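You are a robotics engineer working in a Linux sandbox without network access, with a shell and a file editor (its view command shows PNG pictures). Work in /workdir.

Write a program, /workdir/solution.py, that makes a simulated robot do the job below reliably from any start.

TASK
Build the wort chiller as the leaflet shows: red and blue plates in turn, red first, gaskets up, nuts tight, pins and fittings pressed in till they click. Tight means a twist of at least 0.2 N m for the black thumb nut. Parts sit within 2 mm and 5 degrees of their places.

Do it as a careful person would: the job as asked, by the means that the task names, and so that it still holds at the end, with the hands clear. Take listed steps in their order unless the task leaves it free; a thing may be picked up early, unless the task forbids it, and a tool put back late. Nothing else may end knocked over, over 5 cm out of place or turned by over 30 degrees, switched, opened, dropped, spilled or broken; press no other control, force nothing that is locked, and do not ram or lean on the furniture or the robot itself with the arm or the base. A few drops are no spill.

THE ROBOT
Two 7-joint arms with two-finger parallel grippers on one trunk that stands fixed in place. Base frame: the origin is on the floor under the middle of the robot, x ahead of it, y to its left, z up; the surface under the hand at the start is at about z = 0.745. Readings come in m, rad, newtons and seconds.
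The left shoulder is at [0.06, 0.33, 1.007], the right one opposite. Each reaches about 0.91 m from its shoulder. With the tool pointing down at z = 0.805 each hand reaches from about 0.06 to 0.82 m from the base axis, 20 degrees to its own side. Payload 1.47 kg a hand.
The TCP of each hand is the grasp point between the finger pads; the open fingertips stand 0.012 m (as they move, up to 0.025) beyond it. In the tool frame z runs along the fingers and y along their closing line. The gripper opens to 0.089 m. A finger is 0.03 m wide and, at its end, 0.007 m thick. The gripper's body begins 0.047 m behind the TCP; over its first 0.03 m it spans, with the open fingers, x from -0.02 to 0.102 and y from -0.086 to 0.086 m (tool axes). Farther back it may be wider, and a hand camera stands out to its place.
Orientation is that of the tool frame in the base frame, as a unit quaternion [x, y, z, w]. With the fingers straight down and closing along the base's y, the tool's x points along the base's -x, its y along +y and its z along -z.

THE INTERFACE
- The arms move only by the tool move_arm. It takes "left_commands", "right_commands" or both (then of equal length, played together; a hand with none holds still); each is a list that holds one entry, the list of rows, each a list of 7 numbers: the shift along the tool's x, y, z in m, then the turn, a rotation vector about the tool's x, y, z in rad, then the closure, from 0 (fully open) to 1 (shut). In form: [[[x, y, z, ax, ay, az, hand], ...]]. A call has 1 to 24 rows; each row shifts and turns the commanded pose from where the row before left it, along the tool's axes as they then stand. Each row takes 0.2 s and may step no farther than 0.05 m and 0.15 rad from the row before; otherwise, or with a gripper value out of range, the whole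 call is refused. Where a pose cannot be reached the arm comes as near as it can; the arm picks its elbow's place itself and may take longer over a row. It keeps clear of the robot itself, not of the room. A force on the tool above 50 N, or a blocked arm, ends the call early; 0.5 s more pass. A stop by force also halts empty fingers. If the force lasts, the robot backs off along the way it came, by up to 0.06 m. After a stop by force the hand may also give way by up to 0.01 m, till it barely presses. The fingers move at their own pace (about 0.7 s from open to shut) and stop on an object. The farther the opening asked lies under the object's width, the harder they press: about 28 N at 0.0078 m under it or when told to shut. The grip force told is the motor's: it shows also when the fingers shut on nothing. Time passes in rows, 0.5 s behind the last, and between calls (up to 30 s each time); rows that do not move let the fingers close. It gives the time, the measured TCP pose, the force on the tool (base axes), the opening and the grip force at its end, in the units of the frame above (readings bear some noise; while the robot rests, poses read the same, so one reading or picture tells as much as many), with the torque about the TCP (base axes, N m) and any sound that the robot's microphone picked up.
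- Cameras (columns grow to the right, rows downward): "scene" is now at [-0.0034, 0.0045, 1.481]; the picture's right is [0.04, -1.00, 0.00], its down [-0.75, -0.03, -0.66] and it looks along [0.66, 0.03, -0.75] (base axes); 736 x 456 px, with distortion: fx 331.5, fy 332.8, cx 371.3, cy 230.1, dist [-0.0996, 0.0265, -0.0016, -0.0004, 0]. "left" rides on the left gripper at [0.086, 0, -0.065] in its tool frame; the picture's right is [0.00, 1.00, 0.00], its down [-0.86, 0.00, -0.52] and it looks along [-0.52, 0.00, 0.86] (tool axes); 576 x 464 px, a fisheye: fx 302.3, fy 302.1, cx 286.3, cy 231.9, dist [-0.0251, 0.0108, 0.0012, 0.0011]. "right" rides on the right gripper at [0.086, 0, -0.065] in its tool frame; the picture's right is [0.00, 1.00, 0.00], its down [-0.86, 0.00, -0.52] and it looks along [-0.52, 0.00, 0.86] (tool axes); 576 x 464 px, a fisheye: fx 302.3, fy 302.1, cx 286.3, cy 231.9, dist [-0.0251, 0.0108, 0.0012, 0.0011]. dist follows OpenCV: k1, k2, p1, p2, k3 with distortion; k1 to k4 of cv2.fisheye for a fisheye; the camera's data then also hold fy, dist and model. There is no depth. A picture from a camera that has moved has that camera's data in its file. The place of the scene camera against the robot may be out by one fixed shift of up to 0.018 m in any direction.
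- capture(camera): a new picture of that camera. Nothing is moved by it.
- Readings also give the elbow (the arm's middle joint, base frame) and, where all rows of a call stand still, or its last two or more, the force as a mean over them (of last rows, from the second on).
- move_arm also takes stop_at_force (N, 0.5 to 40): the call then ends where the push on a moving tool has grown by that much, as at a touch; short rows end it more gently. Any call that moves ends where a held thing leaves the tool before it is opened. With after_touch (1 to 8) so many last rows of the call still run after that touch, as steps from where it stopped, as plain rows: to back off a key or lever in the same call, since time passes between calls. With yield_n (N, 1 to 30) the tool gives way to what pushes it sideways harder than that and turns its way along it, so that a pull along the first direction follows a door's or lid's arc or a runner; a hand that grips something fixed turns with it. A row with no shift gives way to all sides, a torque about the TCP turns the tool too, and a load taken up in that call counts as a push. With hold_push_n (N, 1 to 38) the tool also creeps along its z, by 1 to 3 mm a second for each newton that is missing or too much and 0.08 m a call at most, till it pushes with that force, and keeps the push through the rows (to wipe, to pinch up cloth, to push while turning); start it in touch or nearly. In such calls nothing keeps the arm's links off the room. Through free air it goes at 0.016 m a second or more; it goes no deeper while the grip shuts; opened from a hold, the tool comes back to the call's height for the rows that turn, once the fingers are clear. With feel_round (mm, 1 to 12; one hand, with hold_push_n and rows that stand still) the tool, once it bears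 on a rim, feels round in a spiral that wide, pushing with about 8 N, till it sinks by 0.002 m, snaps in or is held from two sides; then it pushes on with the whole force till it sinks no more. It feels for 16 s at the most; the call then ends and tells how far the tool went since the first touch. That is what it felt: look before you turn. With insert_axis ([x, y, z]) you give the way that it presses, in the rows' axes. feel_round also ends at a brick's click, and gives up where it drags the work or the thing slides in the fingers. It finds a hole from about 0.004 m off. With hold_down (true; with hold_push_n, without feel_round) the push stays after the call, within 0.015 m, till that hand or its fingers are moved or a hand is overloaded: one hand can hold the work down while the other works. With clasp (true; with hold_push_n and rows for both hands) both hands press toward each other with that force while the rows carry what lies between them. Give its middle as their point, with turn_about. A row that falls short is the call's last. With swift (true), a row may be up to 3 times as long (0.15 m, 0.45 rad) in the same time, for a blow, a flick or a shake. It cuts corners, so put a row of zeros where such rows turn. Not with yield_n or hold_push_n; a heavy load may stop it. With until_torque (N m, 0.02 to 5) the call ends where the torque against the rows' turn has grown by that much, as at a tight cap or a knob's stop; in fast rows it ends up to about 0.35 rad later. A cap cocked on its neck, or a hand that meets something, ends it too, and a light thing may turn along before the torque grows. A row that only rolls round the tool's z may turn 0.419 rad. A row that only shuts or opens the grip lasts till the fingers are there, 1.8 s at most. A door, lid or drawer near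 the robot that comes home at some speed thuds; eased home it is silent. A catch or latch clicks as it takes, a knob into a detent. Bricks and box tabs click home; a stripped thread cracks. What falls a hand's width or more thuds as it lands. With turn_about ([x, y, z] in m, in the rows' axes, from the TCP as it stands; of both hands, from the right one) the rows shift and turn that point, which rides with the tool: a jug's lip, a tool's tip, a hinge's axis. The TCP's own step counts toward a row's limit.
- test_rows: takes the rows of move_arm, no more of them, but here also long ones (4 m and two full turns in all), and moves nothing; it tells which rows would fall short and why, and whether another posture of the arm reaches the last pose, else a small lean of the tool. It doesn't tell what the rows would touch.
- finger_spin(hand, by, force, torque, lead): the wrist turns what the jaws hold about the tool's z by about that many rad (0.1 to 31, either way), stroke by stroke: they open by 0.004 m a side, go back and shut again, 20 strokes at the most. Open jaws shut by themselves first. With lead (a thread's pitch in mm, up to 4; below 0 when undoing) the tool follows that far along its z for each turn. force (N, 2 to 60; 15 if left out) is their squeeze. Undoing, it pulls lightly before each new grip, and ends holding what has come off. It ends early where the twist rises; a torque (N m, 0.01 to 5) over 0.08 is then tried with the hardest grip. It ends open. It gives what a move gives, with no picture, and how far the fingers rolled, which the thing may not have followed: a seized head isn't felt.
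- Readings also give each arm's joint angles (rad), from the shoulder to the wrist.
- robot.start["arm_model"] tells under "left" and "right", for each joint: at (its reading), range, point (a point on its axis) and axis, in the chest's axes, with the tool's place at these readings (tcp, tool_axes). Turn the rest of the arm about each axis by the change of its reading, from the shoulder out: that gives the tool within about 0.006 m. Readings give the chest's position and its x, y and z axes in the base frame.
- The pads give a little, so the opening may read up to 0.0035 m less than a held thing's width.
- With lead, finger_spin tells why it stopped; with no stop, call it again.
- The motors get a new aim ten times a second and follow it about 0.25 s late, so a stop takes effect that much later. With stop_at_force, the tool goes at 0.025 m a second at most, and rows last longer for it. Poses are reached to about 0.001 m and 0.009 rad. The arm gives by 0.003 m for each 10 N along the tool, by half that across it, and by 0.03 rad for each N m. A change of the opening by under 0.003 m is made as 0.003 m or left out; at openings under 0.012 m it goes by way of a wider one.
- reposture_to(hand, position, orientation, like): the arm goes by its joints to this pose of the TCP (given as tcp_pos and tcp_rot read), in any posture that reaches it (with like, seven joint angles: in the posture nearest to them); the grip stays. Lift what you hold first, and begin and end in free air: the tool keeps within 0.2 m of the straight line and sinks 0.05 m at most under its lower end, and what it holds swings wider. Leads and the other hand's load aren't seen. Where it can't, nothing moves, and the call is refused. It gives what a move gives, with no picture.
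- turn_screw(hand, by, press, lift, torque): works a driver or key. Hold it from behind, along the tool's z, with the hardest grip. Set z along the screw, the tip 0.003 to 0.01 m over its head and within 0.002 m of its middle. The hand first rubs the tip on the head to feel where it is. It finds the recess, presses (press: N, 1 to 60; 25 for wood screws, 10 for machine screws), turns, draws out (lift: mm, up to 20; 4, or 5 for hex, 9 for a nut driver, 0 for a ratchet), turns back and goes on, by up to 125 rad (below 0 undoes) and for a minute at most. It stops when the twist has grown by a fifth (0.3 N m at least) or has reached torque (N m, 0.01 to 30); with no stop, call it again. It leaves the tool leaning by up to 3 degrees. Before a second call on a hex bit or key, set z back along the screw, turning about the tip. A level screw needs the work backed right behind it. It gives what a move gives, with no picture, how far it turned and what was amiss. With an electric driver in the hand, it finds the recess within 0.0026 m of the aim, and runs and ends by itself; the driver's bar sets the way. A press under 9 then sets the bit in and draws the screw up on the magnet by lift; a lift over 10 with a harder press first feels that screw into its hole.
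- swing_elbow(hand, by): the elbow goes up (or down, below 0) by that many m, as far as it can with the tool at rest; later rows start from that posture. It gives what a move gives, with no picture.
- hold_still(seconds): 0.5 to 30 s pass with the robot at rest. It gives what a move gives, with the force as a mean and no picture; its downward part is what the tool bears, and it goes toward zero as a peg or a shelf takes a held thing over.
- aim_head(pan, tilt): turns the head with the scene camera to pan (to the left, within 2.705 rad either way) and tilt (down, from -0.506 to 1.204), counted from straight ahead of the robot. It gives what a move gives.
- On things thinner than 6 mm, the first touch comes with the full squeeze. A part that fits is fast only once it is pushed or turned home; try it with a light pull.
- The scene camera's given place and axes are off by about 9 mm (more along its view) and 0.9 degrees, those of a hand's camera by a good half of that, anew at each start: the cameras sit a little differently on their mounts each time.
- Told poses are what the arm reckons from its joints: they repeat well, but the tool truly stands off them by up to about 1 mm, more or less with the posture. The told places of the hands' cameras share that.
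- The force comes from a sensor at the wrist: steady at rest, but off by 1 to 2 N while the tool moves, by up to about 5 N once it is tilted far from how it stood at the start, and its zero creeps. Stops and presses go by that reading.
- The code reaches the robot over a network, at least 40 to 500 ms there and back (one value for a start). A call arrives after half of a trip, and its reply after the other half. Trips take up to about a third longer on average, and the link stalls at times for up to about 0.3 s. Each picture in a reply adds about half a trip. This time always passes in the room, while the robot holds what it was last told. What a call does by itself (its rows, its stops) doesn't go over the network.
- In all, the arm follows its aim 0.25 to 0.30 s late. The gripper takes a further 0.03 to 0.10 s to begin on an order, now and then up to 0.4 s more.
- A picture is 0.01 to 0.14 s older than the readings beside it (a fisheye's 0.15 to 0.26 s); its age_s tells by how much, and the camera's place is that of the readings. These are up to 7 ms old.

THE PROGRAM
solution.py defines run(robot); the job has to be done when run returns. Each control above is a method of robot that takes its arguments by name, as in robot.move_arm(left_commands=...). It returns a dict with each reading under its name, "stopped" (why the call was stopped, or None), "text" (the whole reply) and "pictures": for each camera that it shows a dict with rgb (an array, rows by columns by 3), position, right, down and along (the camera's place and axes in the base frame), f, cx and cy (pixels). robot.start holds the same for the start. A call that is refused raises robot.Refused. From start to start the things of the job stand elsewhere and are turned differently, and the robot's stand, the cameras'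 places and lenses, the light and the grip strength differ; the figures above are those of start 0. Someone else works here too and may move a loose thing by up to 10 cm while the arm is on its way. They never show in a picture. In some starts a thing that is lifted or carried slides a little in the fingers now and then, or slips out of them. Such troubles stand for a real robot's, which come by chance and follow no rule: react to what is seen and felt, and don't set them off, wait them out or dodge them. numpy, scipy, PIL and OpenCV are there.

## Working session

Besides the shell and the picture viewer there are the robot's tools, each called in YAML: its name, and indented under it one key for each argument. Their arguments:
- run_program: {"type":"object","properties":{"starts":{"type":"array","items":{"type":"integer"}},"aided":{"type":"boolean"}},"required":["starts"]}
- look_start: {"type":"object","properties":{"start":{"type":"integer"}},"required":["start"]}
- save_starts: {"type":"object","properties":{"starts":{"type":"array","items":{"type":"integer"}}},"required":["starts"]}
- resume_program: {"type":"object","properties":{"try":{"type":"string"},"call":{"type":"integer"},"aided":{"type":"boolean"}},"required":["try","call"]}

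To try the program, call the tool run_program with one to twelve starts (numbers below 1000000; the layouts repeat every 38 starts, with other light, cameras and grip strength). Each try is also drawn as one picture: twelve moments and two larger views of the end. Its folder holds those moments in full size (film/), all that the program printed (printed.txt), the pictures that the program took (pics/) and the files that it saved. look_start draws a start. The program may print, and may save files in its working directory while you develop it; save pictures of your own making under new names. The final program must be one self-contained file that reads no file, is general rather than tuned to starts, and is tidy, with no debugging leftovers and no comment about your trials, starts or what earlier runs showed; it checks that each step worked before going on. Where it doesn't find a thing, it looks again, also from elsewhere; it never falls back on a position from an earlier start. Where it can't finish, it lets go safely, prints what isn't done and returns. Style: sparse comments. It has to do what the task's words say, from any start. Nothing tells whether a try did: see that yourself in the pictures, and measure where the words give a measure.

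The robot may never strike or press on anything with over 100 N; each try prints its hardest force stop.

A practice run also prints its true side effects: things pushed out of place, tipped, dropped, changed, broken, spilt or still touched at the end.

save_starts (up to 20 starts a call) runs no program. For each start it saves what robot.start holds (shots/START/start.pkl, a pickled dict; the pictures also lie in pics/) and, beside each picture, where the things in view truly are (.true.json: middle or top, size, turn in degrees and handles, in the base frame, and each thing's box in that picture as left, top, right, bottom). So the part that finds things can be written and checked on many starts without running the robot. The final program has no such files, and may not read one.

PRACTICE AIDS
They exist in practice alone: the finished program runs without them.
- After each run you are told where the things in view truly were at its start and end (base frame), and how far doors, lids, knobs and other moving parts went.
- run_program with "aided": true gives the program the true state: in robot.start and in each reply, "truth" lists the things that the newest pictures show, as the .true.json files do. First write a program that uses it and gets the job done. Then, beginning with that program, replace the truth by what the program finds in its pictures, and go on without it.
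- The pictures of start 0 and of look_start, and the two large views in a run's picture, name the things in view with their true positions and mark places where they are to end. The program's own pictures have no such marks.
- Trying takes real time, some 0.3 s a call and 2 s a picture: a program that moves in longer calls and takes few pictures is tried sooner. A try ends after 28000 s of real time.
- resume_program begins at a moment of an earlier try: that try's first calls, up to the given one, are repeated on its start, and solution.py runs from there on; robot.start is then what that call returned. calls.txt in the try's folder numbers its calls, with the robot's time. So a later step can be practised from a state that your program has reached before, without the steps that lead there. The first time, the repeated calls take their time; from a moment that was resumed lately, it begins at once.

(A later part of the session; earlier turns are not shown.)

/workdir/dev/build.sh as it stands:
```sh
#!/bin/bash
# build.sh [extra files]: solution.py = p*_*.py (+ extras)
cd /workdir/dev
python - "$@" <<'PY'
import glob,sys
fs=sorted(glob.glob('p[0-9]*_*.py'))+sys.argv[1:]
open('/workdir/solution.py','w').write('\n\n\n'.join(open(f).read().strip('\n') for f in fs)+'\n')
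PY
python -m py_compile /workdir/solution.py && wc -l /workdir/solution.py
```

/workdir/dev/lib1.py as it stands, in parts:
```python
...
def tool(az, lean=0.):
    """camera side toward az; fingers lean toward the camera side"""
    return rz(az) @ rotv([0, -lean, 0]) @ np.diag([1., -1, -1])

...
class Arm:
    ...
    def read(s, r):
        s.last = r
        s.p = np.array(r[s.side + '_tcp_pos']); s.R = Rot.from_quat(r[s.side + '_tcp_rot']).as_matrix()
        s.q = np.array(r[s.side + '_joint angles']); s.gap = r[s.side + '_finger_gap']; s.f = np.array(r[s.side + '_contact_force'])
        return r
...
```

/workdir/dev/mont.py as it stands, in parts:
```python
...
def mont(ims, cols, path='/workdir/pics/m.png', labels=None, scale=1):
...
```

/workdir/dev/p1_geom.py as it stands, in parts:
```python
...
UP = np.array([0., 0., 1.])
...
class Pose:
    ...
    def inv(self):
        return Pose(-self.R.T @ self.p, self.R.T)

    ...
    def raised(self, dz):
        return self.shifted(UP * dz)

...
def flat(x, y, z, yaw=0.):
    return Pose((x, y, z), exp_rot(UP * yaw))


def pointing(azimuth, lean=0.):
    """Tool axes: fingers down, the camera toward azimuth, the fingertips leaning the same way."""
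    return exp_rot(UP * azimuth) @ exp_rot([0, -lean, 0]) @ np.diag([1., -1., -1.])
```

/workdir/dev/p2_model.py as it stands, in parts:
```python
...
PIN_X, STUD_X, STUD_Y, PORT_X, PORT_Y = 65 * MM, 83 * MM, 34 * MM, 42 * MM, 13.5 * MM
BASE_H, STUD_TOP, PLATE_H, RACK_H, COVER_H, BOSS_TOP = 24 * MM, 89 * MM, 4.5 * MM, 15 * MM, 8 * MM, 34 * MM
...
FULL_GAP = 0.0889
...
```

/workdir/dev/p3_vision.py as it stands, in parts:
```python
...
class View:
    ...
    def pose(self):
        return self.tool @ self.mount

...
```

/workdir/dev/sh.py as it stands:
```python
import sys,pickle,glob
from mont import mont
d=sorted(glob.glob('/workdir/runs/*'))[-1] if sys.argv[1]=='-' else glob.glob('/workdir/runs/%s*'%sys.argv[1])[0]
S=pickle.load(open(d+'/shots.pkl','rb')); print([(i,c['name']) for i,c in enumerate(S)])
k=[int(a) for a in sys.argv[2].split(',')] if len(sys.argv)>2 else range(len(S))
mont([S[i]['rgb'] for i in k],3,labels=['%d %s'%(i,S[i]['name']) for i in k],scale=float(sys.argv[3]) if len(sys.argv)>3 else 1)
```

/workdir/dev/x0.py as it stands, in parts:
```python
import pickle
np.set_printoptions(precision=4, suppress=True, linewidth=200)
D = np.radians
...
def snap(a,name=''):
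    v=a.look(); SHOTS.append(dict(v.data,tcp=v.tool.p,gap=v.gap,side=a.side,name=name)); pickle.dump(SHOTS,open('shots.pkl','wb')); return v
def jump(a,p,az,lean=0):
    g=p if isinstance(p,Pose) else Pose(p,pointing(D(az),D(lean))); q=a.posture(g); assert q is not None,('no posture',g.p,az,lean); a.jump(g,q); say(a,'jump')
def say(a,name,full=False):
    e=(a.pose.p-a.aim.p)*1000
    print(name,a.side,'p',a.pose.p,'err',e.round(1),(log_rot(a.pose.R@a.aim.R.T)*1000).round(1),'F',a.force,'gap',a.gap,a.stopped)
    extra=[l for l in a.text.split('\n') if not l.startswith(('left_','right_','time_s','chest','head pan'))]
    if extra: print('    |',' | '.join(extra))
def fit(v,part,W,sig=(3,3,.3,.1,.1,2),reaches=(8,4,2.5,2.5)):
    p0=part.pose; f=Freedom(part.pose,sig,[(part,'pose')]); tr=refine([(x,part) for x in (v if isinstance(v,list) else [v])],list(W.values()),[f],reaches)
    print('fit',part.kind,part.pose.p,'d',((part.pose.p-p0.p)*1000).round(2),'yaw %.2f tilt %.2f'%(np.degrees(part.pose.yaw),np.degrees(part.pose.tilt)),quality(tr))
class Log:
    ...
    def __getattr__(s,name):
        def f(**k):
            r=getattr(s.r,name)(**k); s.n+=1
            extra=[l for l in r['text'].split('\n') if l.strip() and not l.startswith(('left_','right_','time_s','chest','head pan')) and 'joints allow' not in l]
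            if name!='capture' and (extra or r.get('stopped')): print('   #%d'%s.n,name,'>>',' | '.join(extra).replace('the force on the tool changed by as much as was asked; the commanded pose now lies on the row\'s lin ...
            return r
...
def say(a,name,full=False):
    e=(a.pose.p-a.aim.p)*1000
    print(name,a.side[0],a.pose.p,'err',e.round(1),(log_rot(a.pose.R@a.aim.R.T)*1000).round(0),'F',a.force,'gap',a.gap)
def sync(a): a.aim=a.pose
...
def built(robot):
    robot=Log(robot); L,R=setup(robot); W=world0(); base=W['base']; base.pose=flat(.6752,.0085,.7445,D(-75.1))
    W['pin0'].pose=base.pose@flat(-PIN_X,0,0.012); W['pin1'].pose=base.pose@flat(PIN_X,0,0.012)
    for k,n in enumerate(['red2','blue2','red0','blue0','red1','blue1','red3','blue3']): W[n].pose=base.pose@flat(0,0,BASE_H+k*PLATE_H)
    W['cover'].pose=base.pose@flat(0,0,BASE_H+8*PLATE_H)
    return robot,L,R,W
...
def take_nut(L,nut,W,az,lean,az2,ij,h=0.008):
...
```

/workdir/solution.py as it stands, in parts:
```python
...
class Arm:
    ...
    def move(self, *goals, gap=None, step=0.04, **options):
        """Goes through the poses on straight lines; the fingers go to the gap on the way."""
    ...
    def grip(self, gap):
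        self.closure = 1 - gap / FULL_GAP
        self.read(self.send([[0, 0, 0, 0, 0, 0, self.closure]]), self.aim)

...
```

View /workdir/pics/m.png

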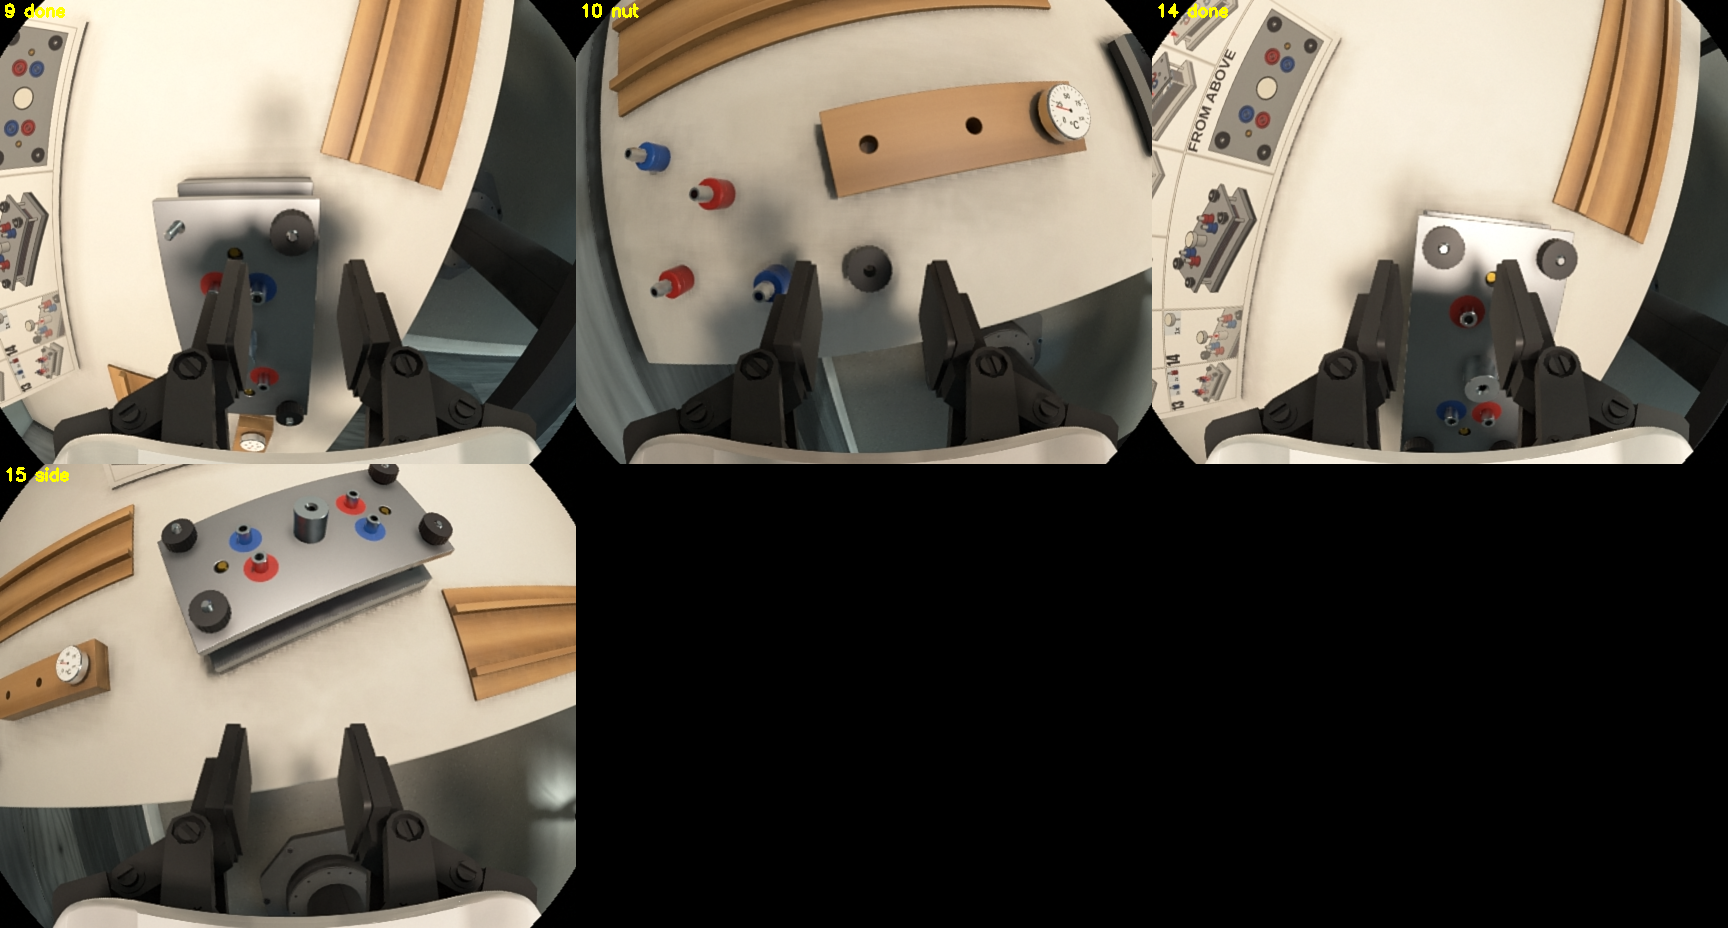

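```bash
cd /workdir/dev
python - <<'EOF'
s=open('x0.py').read()
s=s.replace("import pickle\n","import pickle, time\n",1)
s=s.replace("r=getattr(s.r,name)(**k); s.n+=1","t0=time.time(); r=getattr(s.r,name)(**k); s.n+=1; open('times.txt','a').write('%d %s real %.1f sim %.1f\\n'%(s.n,name,time.time()-t0,r.get('time_s',0)))")
open('x0.py','w').write(s)
EOF
cat > x10.py <<'EOF'
def push_in(L,part,W,az,lean,az2,grip_z,gap,target,seen):
    Rg=pointing(D(az),D(lean))
    grasp=lambda: Pose(part.pose.p+UP*grip_z-Rg[:,2]*0.018,Rg)
    L.grip(gap); jump(L,grasp().raised(0.1),0); L.move(grasp().raised(0.04)); v=snap(L,'part'); fit(v,part,W,(3,3,.3,.1,.1,.01))
    L.move(grasp(),stop_at_force=6); L.grip(0); say(L,'shut'); held=L.pose.inv()@part.pose
    L.move(L.aim.raised(0.03)); say(L,'lift'); L.move(L.aim.raised(0.09))
    s=flat(*W['cover'].pose(target),part.pose.yaw+D(az2-az)); jump(L,s.raised(seen+0.03)@held.inv(),0); part.pose=L.pose@held
    v=snap(L,'over'); fit(v,W['cover'],W); fit(v,part,W,(1,1,1,1,1,.01)); held=v.tool.inv()@part.pose
    goal=Pose(W['cover'].pose(target)-L.aim.R@held.p,L.aim.R)
    L.move(goal.raised(seen+0.005)); snap(L,'near')
    for F in (3,8,16,24):
        L.move(L.aim.raised(-0.035),stop_at_force=F); say(L,'push %d'%F); print('height',((L.pose.p-goal.p)*1000).round(1))
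    snap(L,'in'); L.grip(gap); sync(L); L.move(L.aim.raised(0.06)); part.pose=flat(*W['cover'].pose(target)); v=snap(L,'after'); fit(v,part,W,(1,1,4,1,1,.01))
def run(robot):
    robot,L,R,W=built(robot); base=W['base']
    W['rf0'].pose=flat(.6175,.4173,.745)
    push_in(L,W['rf0'],W,0,15,-30,0.013,0.032,(PORT_X,PORT_Y,COVER_H),0.014)
    push_in(L,W['thermo'],W,0,0,-30,0.006,0.045,(0,0,BOSS_TOP),0.028)
    goal,held=take_nut(L,W['nut0'],W,-30,0,-25,(-1,-1))
    def send(rows,name,**k):
        t=L.robot.n; r=L.read(L.send(rows,**k)); print(name,'t %.1f'%r['time_s'],L.pose.p,'q7',L.q[6],'F',L.force,'M',L.last_moment,'gap',L.gap)
    op=1-0.032/FULL_GAP; total=0
    for k in range(8):
        back=-(2.9-L.q[6]); n=int(abs(back)/0.415)+1
        rows=[[0,0,0,0,0,0,op]]+[[0,0,0,0,0,back/n,op]]*n
        if k==1:
            try: n=int(abs(back)/0.62)+1; send([[0,0,0,0,0,0,op]]+[[0,0,0,0,0,back/n,op]]*n,'back swift',swift=True); rows=None
            except robot.Refused as e: print('refused',e)
        if rows: send(rows,'back')
        q=L.q[6]; send([[0,0,0.0009*(k>0),0,0,0,op],[0,0,0,0,0,0,1]]+[[0,0,0,0,0,5.8/14,1]]*14,'turn',until_torque=0.35); total+=q-L.q[6]; print('total',total)
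        if L.stopped and total>25: break
    for k in range(6): send([[0,0,0,0,0,0.1,1]],'creep')
    send([[0,0,0,0,0,0,op]],'open'); L.closure=op; L.move(L.aim.raised(0.06)); snap(L,'done')
EOF
./build.sh x0.py x10.py
```

```text
655 /workdir/solution.py
```

resume_program:
  try: "009_start0"
  call: 325

```text
start 0: the program ran to its end; ended at 530 s after 95 calls; force stops 0; side effects: none; picture: runs/012_start0/film.png
truly, at the start (base frame, m): chiller base middle [0.676, 0.007, 0.789], turned -75.0 degrees; red chiller plate middle [0.774, 0.213, 0.762], turned 5.0 degrees; blue chiller plate middle [0.597, -0.16, 0.762], turned 1.0 degrees; red chiller plate middle [0.76, 0.383, 0.762], turned 5.0 degrees; blue chiller plate middle [0.767, 0.298, 0.762], turned 5.0 degrees; red chiller plate middle [0.6, -0.33, 0.762], turned 1.0 degrees; blue chiller plate middle [0.602, -0.415, 0.762], turned 1.0 degrees; red chiller plate middle [0.598, -0.245, 0.762], turned 1.0 degrees; blue chiller plate middle [0.754, 0.467, 0.762], turned 5.0 degrees; chiller cover plate middle [0.783, -0.25, 0.762], turned -96.0 degrees; brass guide pin middle [0.625, 0.329, 0.779], turned -88.0 degrees; brass guide pin middle [0.627, 0.274, 0.779], turned -88.0 degrees; black thumb nut middle [0.562, 0.339, 0.753], turned -92.0 degrees; black thumb nut middle [0.563, 0.263, 0.753], turned -113.0 degrees; black thumb nut middle [0.538, 0.097, 0.753], turned -91.0 degrees; black thumb nut middle [0.582, 0.149, 0.753], turned -84.0 degrees
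truly, at the end (base frame, m): chiller base middle [0.676, 0.008, 0.789], turned -75.0 degrees; blue chiller plate middle [0.676, 0.008, 0.776], turned 105.0 degrees; red chiller plate middle [0.676, 0.008, 0.771], turned 105.0 degrees; chiller cover plate middle [0.675, 0.009, 0.822], turned -75.0 degrees; brass guide pin middle [0.692, -0.054, 0.785], turned -118.0 degrees; brass guide pin middle [0.659, 0.071, 0.785], turned -87.0 degrees; black thumb nut middle [0.562, 0.339, 0.753], turned -92.0 degrees; black thumb nut middle [0.563, 0.263, 0.753], turned -113.0 degrees; black thumb nut middle [0.622, 0.08, 0.825], turned 1.0 degrees; black thumb nut middle [0.582, 0.149, 0.753], turned -84.0 degrees; blue chiller connector middle [0.562, 0.394, 0.762], turned -71.0 degrees; red chiller connector middle [0.699, -0.028, 0.834], turned -106.0 degrees; wort thermometer middle [0.675, 0.009, 0.834], turned -117.0 degrees; pin holder middle [0.627, 0.274, 0.757], turned -88.0 degrees; plate rest middle [0.599, -0.287, 0.752], turned -89.0 degrees; plate rest middle [0.764, 0.34, 0.752], turned -85.0 degrees
.6215 0.0792 0.8618] q7 -2.88 F [ 0.1  0.1 -0.2] M [-0.03, 0.01, 0.0] gap 0.0
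total 10.780999999999999
back t 476.2 [0.6208 0.079  0.8613] q7 2.478 F [ 0.2 -0.2 -0.1] M [0.02, 0.03, 0.0] gap 0.0319
turn t 480.4 [0.6212 0.0793 0.8606] q7 -2.904 F [ 0.3  0.1 -0.1] M [-0.01, 0.03, -0.01] gap 0.0
total 16.162999999999997
back t 484.4 [0.6217 0.0796 0.8606] q7 2.489 F [ 0.3 -0.1 -0.1] M [0.0, 0.04, -0.01] gap 0.0319
turn t 488.7 [0.6218 0.0795 0.8605] q7 -2.899 F [ 0.  -0.1  0.1] M [0.0, -0.02, 0.0] gap 0.0
total 21.550999999999995
back t 492.7 [0.6211 0.0791 0.8598] q7 2.48 F [ 0.3  0.  -0.2] M [0.0, 0.03, -0.01] gap 0.0319
turn t 496.7 [0.6211 0.0793 0.8593] q7 -2.896 F [ 0.3  0.1 -0.1] M [-0.02, 0.03, -0.01] gap 0.0
total 26.926999999999992
back t 500.8 [0.6211 0.0797 0.8584] q7 2.478 F [ 0.1  0.  -0.3] M [-0.01, 0.01, -0.01] gap 0.0319
turn t 505.0 [0.6218 0.0803 0.8584] q7 -2.906 F [0.3 1.5 2.2] M [0.06, 0.0, -0.02] gap 0.0
total 32.31099999999999
back t 509.2 [0.6216 0.0799 0.8582] q7 2.492 F [ 0.3  0.  -0.1] M [0.0, 0.04, -0.01] gap 0.0319
turn t 513.4 [0.6211 0.0792 0.8581] q7 -2.901 F [-1.2  0.3  2.6] M [0.0, 0.08, 0.0] gap 0.0
total 37.70399999999999
back t 517.4 [0.6211 0.0791 0.857 ] q7 2.48 F [ 0.3 -0.1 -0.3] M [0.0, 0.03, -0.01] gap 0.0319
turn t 521.8 [0.6214 0.0797 0.855 ] q7 -2.889 F [ 0.4  1.  -0.1] M [-0.01, 0.02, 0.01] gap 0.024
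total 43.07299999999999
creep t 522.6 [0.6214 0.0797 0.855 ] q7 -2.978 F [ 0.   0.2 -0.2] M [-0.01, 0.01, 0.01] gap 0.024
creep t 523.5 [0.6214 0.0797 0.855 ] q7 -3.072 F [ 0.1  0.1 -0.1] M [0.01, 0.03, 0.0] gap 0.024
creep t 524.3 [0.6214 0.0796 0.8551] q7 -3.056 F [ 0.5 -0.8 -0.2] M [0.1, -0.04, 0.0] gap 0.024
creep t 525.1 [0.6213 0.0797 0.8551] q7 -3.054 F [-0.4 -0.8 -0.2] M [0.09, -0.04, 0.02] gap 0.024
creep t 525.9 [0.6213 0.0796 0.8554] q7 -3.061 F [-0.4 -0.7  0. ] M [0.04, -0.06, 0.01] gap 0.024
   #90 move_arm >> left hand out of reach, approached as far as the arm can: row 1 (row 1: joint 7 at its end (1 is at the shoulder); short by 0.002 m and 0.052 rad) | stopped in row 1 (left hand): the held thing left the tool; the commanded pose is now the measured one
creep t 526.9 [0.6161 0.0729 0.8574] q7 -3.061 F [-1.6 -1.4  1.5] M [0.04, -0.02, 0.01] gap 0.0
open t 528.0 [0.6167 0.0746 0.8579] q7 -3.063 F [0.1 0.  0.1] M [0.0, 0.0, -0.01] gap 0.0319
   #92 move_arm >> left hand out of reach, approached as far as the arm can: row 2 (row 2: joint 7 at its end (1 is at the shoulder); short by 0.021 m and 0.0 rad)
```

```bash
cd /workdir; d=$(ls -d runs/* | tail -1); cat $d/printed.txt | cut -c1-200 | sed 's/  */ /g' | head -62; awk '{printf "%s:%s %s/%s; ", $1,substr($2,1,4),$4,$6}' $d/times.txt; cd dev; python sh.py - 1,3,4,6,7,9
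```

```text
jump l [0.6132 0.417 0.8751] err [ 0.4 -0.3 -0.3] [-0. 3. 2.] F [0.4 0. 0.1] gap 0.0323
fit red fitting [0.6172 0.4174 0.745 ] d [-0.33 0.13 -0.02] yaw -0.00 tilt 0.00 (np.float64(0.75), 24)
shut l [0.6126 0.4177 0.7749] err [ 0.1 0.3 -0.5] [2. 1. 2.] F [0.3 0.1 0.2] gap 0.0176
lift l [0.612 0.4177 0.8052] err [-0.5 0.3 -0.2] [2. 1. 2.] F [ 0. 0.1 -0.2] gap 0.0176
jump l [ 0.695 -0.0271 0.8862] err [-0.2 -1. -0.2] [4. 3. 2.] F [ 0.4 0. -0.2] gap 0.0176
fit cover [0.6753 0.0089 0.8044] d [ 0.1 0.41 -0.15] yaw -75.34 tilt 0.01 (np.float64(0.9556650246305419), 203)
fit red fitting [ 0.6992 -0.0285 0.8563] d [0.49 1.03 0.01] yaw -29.88 tilt 0.26 (0.0, 10)
 #16 move_arm >> stopped in row 1 (left hand): FORCE
push 3 l [ 0.695 -0.0263 0.8501] err [0. 0. 0.] [0. 0. 0.] F [ 0.8 -0.2 -1.6] gap 0.0176
height [ 0. -0.7 7.5]
 #17 move_arm >> stopped in row 1 (left hand): FORCE
push 8 l [ 0.6951 -0.0263 0.8478] err [0. 0. 0.] [0. 0. 0.] F [ 0.6 -0.1 -1.8] gap 0.0176
height [ 0.1 -0.7 5.2]
 #18 move_arm >> stopped in row 1 (left hand): FORCE
push 16 l [ 0.6958 -0.0266 0.8467] err [0. 0. 0.] [0. 0. 0.] F [ 0. 0.1 -0.1] gap 0.0176
height [ 0.8 -1. 4.1]
 #19 move_arm >> stopped in row 1 (left hand): FORCE
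push 24 l [ 0.6959 -0.0264 0.8454] err [0. 0. 0.] [0. 0. 0.] F [0. 0.1 0. ] gap 0.0176
height [ 0.9 -0.8 2.8]
fit red fitting [ 0.6989 -0.0287 0.8131] d [-0.13 -0.39 0.73] yaw 0.00 tilt 0.14 (0.0, 9)
jump l [0.6289 0.2178 0.8971] err [ 0.1 -0.4 -0.9] [-2. 2. 2.] F [ 0.3 0. -0.1] gap 0.0444
fit thermometer [0.6291 0.218 0.7741] d [ 0.29 -0.24 0.15] yaw -87.80 tilt 0.01 (np.float64(0.9009009009009009), 111)
shut l [0.629 0.2179 0.7982] err [-0.1 -0.1 0.1] [-2. 2. 2.] F [ 0.5 0. -0.2] gap 0.0319
lift l [0.6284 0.2183 0.8274] err [-0.7 0.3 -0.7] [-2. 4. 2.] F [ 0.5 -0.1 -0.4] gap 0.0319
jump l [0.6753 0.008 0.9208] err [ 0.1 -0.9 0.4] [ 3. -1. -0.] F [ 0. 0. -0.1] gap 0.0319
fit cover [0.6745 0.0088 0.8044] d [-0.84 -0.14 0.09] yaw -75.49 tilt 0.03 (np.float64(0.9456521739130435), 276)
fit thermometer [0.6751 0.0087 0.8964] d [-0.35 0.62 -0.38] yaw -117.82 tilt 0.16 (np.float64(0.896551724137931), 116)
 #41 move_arm >> stopped in row 1 (left hand): FORCE
push 3 l [0.6744 0.0088 0.8769] err [0. 0. 0.] [0. 0. 0.] F [-0.2 -0.1 -3.6] gap 0.0319
height [-0. -0.2 14. ]
 #42 move_arm >> stopped in row 1 (left hand): FORCE
push 8 l [0.6754 0.0084 0.8712] err [0. 0. 0.] [0. 0. 0.] F [ 0.4 -0.4 -0.7] gap 0.0319
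height [ 1. -0.6 8.3]
 #43 move_arm >> heard: snap | stopped in row 1 (left hand): FORCE
push 16 l [0.6754 0.0085 0.8669] err [0. 0. 0.] [0. 0. 0.] F [ 0.5 -0.2 -4.9] gap 0.0319
height [ 1. -0.5 4. ]
 #44 move_arm >> stopped in row 1 (left hand): FORCE
push 24 l [0.6754 0.0087 0.8637] err [0. 0. 0.] [0. 0. 0.] F [ 0. -0.2 -0.7] gap 0.0319
height [ 1. -0.3 0.8]
fit thermometer [0.6746 0.009 0.8398] d [0.14 0.19 1.38] yaw -0.00 tilt 0.28 (np.float64(0.8571428571428571), 98)
jump l [0.5377 0.0969 0.8747] err [-0.3 -0.1 0.2] [-3. -3. -5.] F [ 0.5 0. -0.1] gap 0.0396
fit nut [0.5365 0.0963 0.7449] d [-1.46 -0.73 -0.07] yaw -0.00 tilt 0.00 (np.float64(1.0), 50)
shut l [0.5364 0.0967 0.775 ] err [-0.1 0.4 0.6] [-1. -4. 4.] F [ 0.1 -0.1 0. ] gap 0.024
jump l [0.6212 0.0801 0.9038] err [ 0.4 -0.3 0.2] [-0. 0. 2.] F [ 0.2 0.1 -0.1] gap 0.024
fit cover [0.6738 0.0084 0.8045] d [-0.63 -0.39 0.09] yaw -75.40 tilt 0.02 (np.float64(0.8950276243093923), 362)
fit base [0.6746 0.0077 0.7445] d [-0.58 -0.81 -0.01] yaw -75.25 tilt 0.01 (np.float64(0.9038461538461539), 52)
fit nut [0.6204 0.0798 0.8734] d [-0.99 0.15 -0.37] yaw 5.09 tilt 0.43 (np.float64(1.0), 47)
 #66 move_arm >> stopped in row 1 (left hand): FORCE
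touch l [0.6212 0.0795 0.862 ] err [0. 0. 0.] [0. 0. 0.] F [-0.2 -0.1 -0.4] gap 0.024
depth [-0.2885 -0.1193 2.227 ]
back t 459.8 [0.6211 0.0788 0.8627] q7 2.704 F [ 0.3 0.1 -0.3] M [-0.03, 0.04, -0.01] gap 0.0319
turn t 464.1 [0.621 0.0799 0.862 ] q7 -2.691 F [ 0.1 -0.1 -0.4] M [0.01, 0.01, 0.0] gap 0.0
total 5.395
refused row 2 steps farther than a row can; nothing moved
back t 468.2 [0.6217 0.0803 0.8625] q7 2.506 F [ 0.2 -0.4 -0.2] M [0.06, 0.01, 0.0] gap 0.0319
turn t 472.2 [0.6215 0.0792 0.8618] q7 -2.88 F [ 0.1 0.1 -0.2] M [-0.03, 0.01, 0.0] gap 0.0
total 10.780999999999999
back t 476.2 [0.6208 0.079 0.8613] q7 2.478 F [ 0.2 -0.2 -0.1] M [0.02, 0.03, 0.0] gap 0.0319
turn t 480.4 [0.6212 0.0793 0.8606] q7 -2.904 F [ 0.3 0.1 -0.1] M [-0.01, 0.03, -0.01] gap 0.0
total 16.162999999999997
back t 484.4 [0.6217 0.0796 0.8606] q7 2.489 F [ 0.3 -0.1 -0.1] M [0.0, 0.04, -0.01] gap 0.0319
turn t 488.7 [0.6218 0.0795 0.8605] q7 -2.899 F [ 0. -0.1 0.1] M [0.0, -0.02, 0.0] gap 0.0
1:move 0.8/383.8; 2:repo 1.1/385.3; 3:move 0.7/386.3; 4:hold 0.9/387.4; 5:capt 0.8/0.0; 6:move 1.7/389.7; 7:move 1.2/390.8; 8:move 1.1/391.6; 9:move 1.7/392.8; 10:repo 4.1/394.7; 11:hold 6.0/395.8; 12:capt 1.0/0.0; 13:move 11.1/397.7; 14:hold 8.4/398.8; 15:capt 1.4/0.0; 16:move 14.3/400.4; 17:move 15.1/401.6; 18:move 14.0/403.1; 19:move 15.4/404.8; 20:hold 11.7/405.9; 21:capt 1.6/0.0; 22:move 9.1/407.8; 23:move 6.0/408.9; 24:hold 0.7/409.9; 25:capt 0.8/0.0; 26:move 0.9/411.1; 27:repo 1.6/413.3; 28:move 0.7/414.3; 29:hold 0.8/415.4; 30:capt 1.0/0.0; 31:move 2.1/418.6; 32:move 1.2/419.8; 33:move 0.9/420.6; 34:move 1.4/421.8; 35:repo 2.5/423.6; 36:hold 1.3/424.7; 37:capt 1.0/0.0; 38:move 4.6/426.0; 39:hold 7.9/427.1; 40:capt 1.5/0.0; 41:move 17.9/428.9; 42:move 17.6/430.4; 43:move 17.7/431.9; 44:move 23.1/433.8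; 45:hold 11.3/434.9; 46:capt 1.6/0.0; 47:move 6.5/436.0; 48:move 0.9/437.1; 49:hold 0.9/438.3; 50:capt 0.8/0.0; 51:move 0.7/439.5; 52:repo 1.3/441.6; 53:move 0.7/442.6; 54:hold 0.8/443.7; 55:capt 0.8/0.0; 56:move 2.2/446.4; 57:move 1.2/447.4; 58:move 1.9/448.9; 59:repo 1.9/450.1; 60:hold 1.4/451.2; 61:capt 1.0/0.0; 62:move 1.5/452.5; 63:hold 1.4/453.6; 64:hold 1.3/454.7; 65:capt 0.9/0.0; 66:move 5.9/456.1; 67:hold 9.5/457.1; 68:capt 1.0/0.0; 69:move 3.7/459.8; 70:move 4.0/464.1; 71:move 3.1/468.2; 72:move 4.0/472.2; 73:move 3.6/476.2; 74:move 3.6/480.4; 75:move 2.4/484.4; 76:move 4.5/488.7; 77:move 3.1/492.7; 78:move 16.4/496.7; 79:move 4.9/500.8; 80:move 31.6/505.0; 81:move 9.2/509.2; 82:move 35.7/513.4; 83:move 7.2/517.4; 84:move 37.2/521.8; 85:move 8.0/522.6; 86:move 7.5/523.5; 87:move 7.2/524.3; 88:move 8.4/525.1; 89:move 8.4/525.9; 90:move 9.2/526.9; 91:move 5.6/528.0; 92:move 1.1/529.0; 93:hold 0.6/530.0; 94:capt 0.8/0.0; [(0, 'part'), (1, 'over'), (2, 'near'), (3, 'in'), (4, 'after'), (5, 'part'), (6, 'over'), (7, 'near'), (8, 'in'), (9, 'after'), (10, 'nut'), (11, 'over'), (12, 'near'), (13, 'touch'), (14, 'done')]
```

View /workdir/pics/m.png

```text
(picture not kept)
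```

```bash
cd /workdir/dev
python -c "
from dv import *
ims=[]
for s in (11,21):
    P=pickle.load(open(f'../shots/{s}/start.pkl','rb'))
    ims+=[P['pictures'][k]['rgb'] for k in ('scene','left','right')]
    print(P['left_tcp_pos'],P['right_tcp_pos'],P['left_joint angles'],P['right_joint angles'])
mont(ims,3,scale=0.85)
"; grep -A7 -e "--- 11 " ../layouts.txt
```

```text
[0.39, -0.0367, 1.0987] [0.4666, -0.4166, 1.054] [0.801, 0.059, 0.038, 1.595, -0.002, 1.487, -2.3] [-1.091, -0.312, 0.759, 2.014, 0.218, 1.361, 2.738]
[0.3763, 0.3786, 1.0679] [0.4625, -0.0012, 1.0186] [-0.785, -0.621, 0.457, 2.239, 0.26, 1.478, 2.714] [0.468, 0.147, 0.236, 1.717, -0.035, 1.283, -2.431]
--- 11 [0.39, -0.0367, 1.0987] [0.4666, -0.4166, 1.054] [0.0002, -0.0002, 1.0069] [-0.538, 0.707]
   black thumb nut [((0.62, -0.153, 0.753), -151.0), ((0.666, -0.208, 0.753), -126.0), ((0.551, -0.229, 0.753), -141.0), ((0.507, -0.262, 0.753), -103.0)]
   blue chiller plate [((0.336, -0.569, 0.762), -50.0), ((0.735, -0.335, 0.762), -45.0), ((0.141, -0.733, 0.762), -50.0), ((0.856, -0.215, 0.762), -45.0)]
   brass guide pin [((0.639, -0.257, 0.779), -143.0), ((0.595, -0.291, 0.779), -143.0)]
   chiller base [((0.488, -0.484, 0.789), -98.0)]
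   chiller cover plate [((0.366, -0.748, 0.762), -138.0)]
   red chiller plate [((0.674, -0.394, 0.762), -45.0), ((0.795, -0.275, 0.762), -45.0), ((0.206, -0.678, 0.762), -50.0), ((0.271, -0.624, 0.762), -50.0)]
--- 12 [0.4077, 0.4247, 1.0983] [0.5579, -0.0266, 0.9935] [0.0, 0.0002, 1.007] [0.045, 0.845]
```

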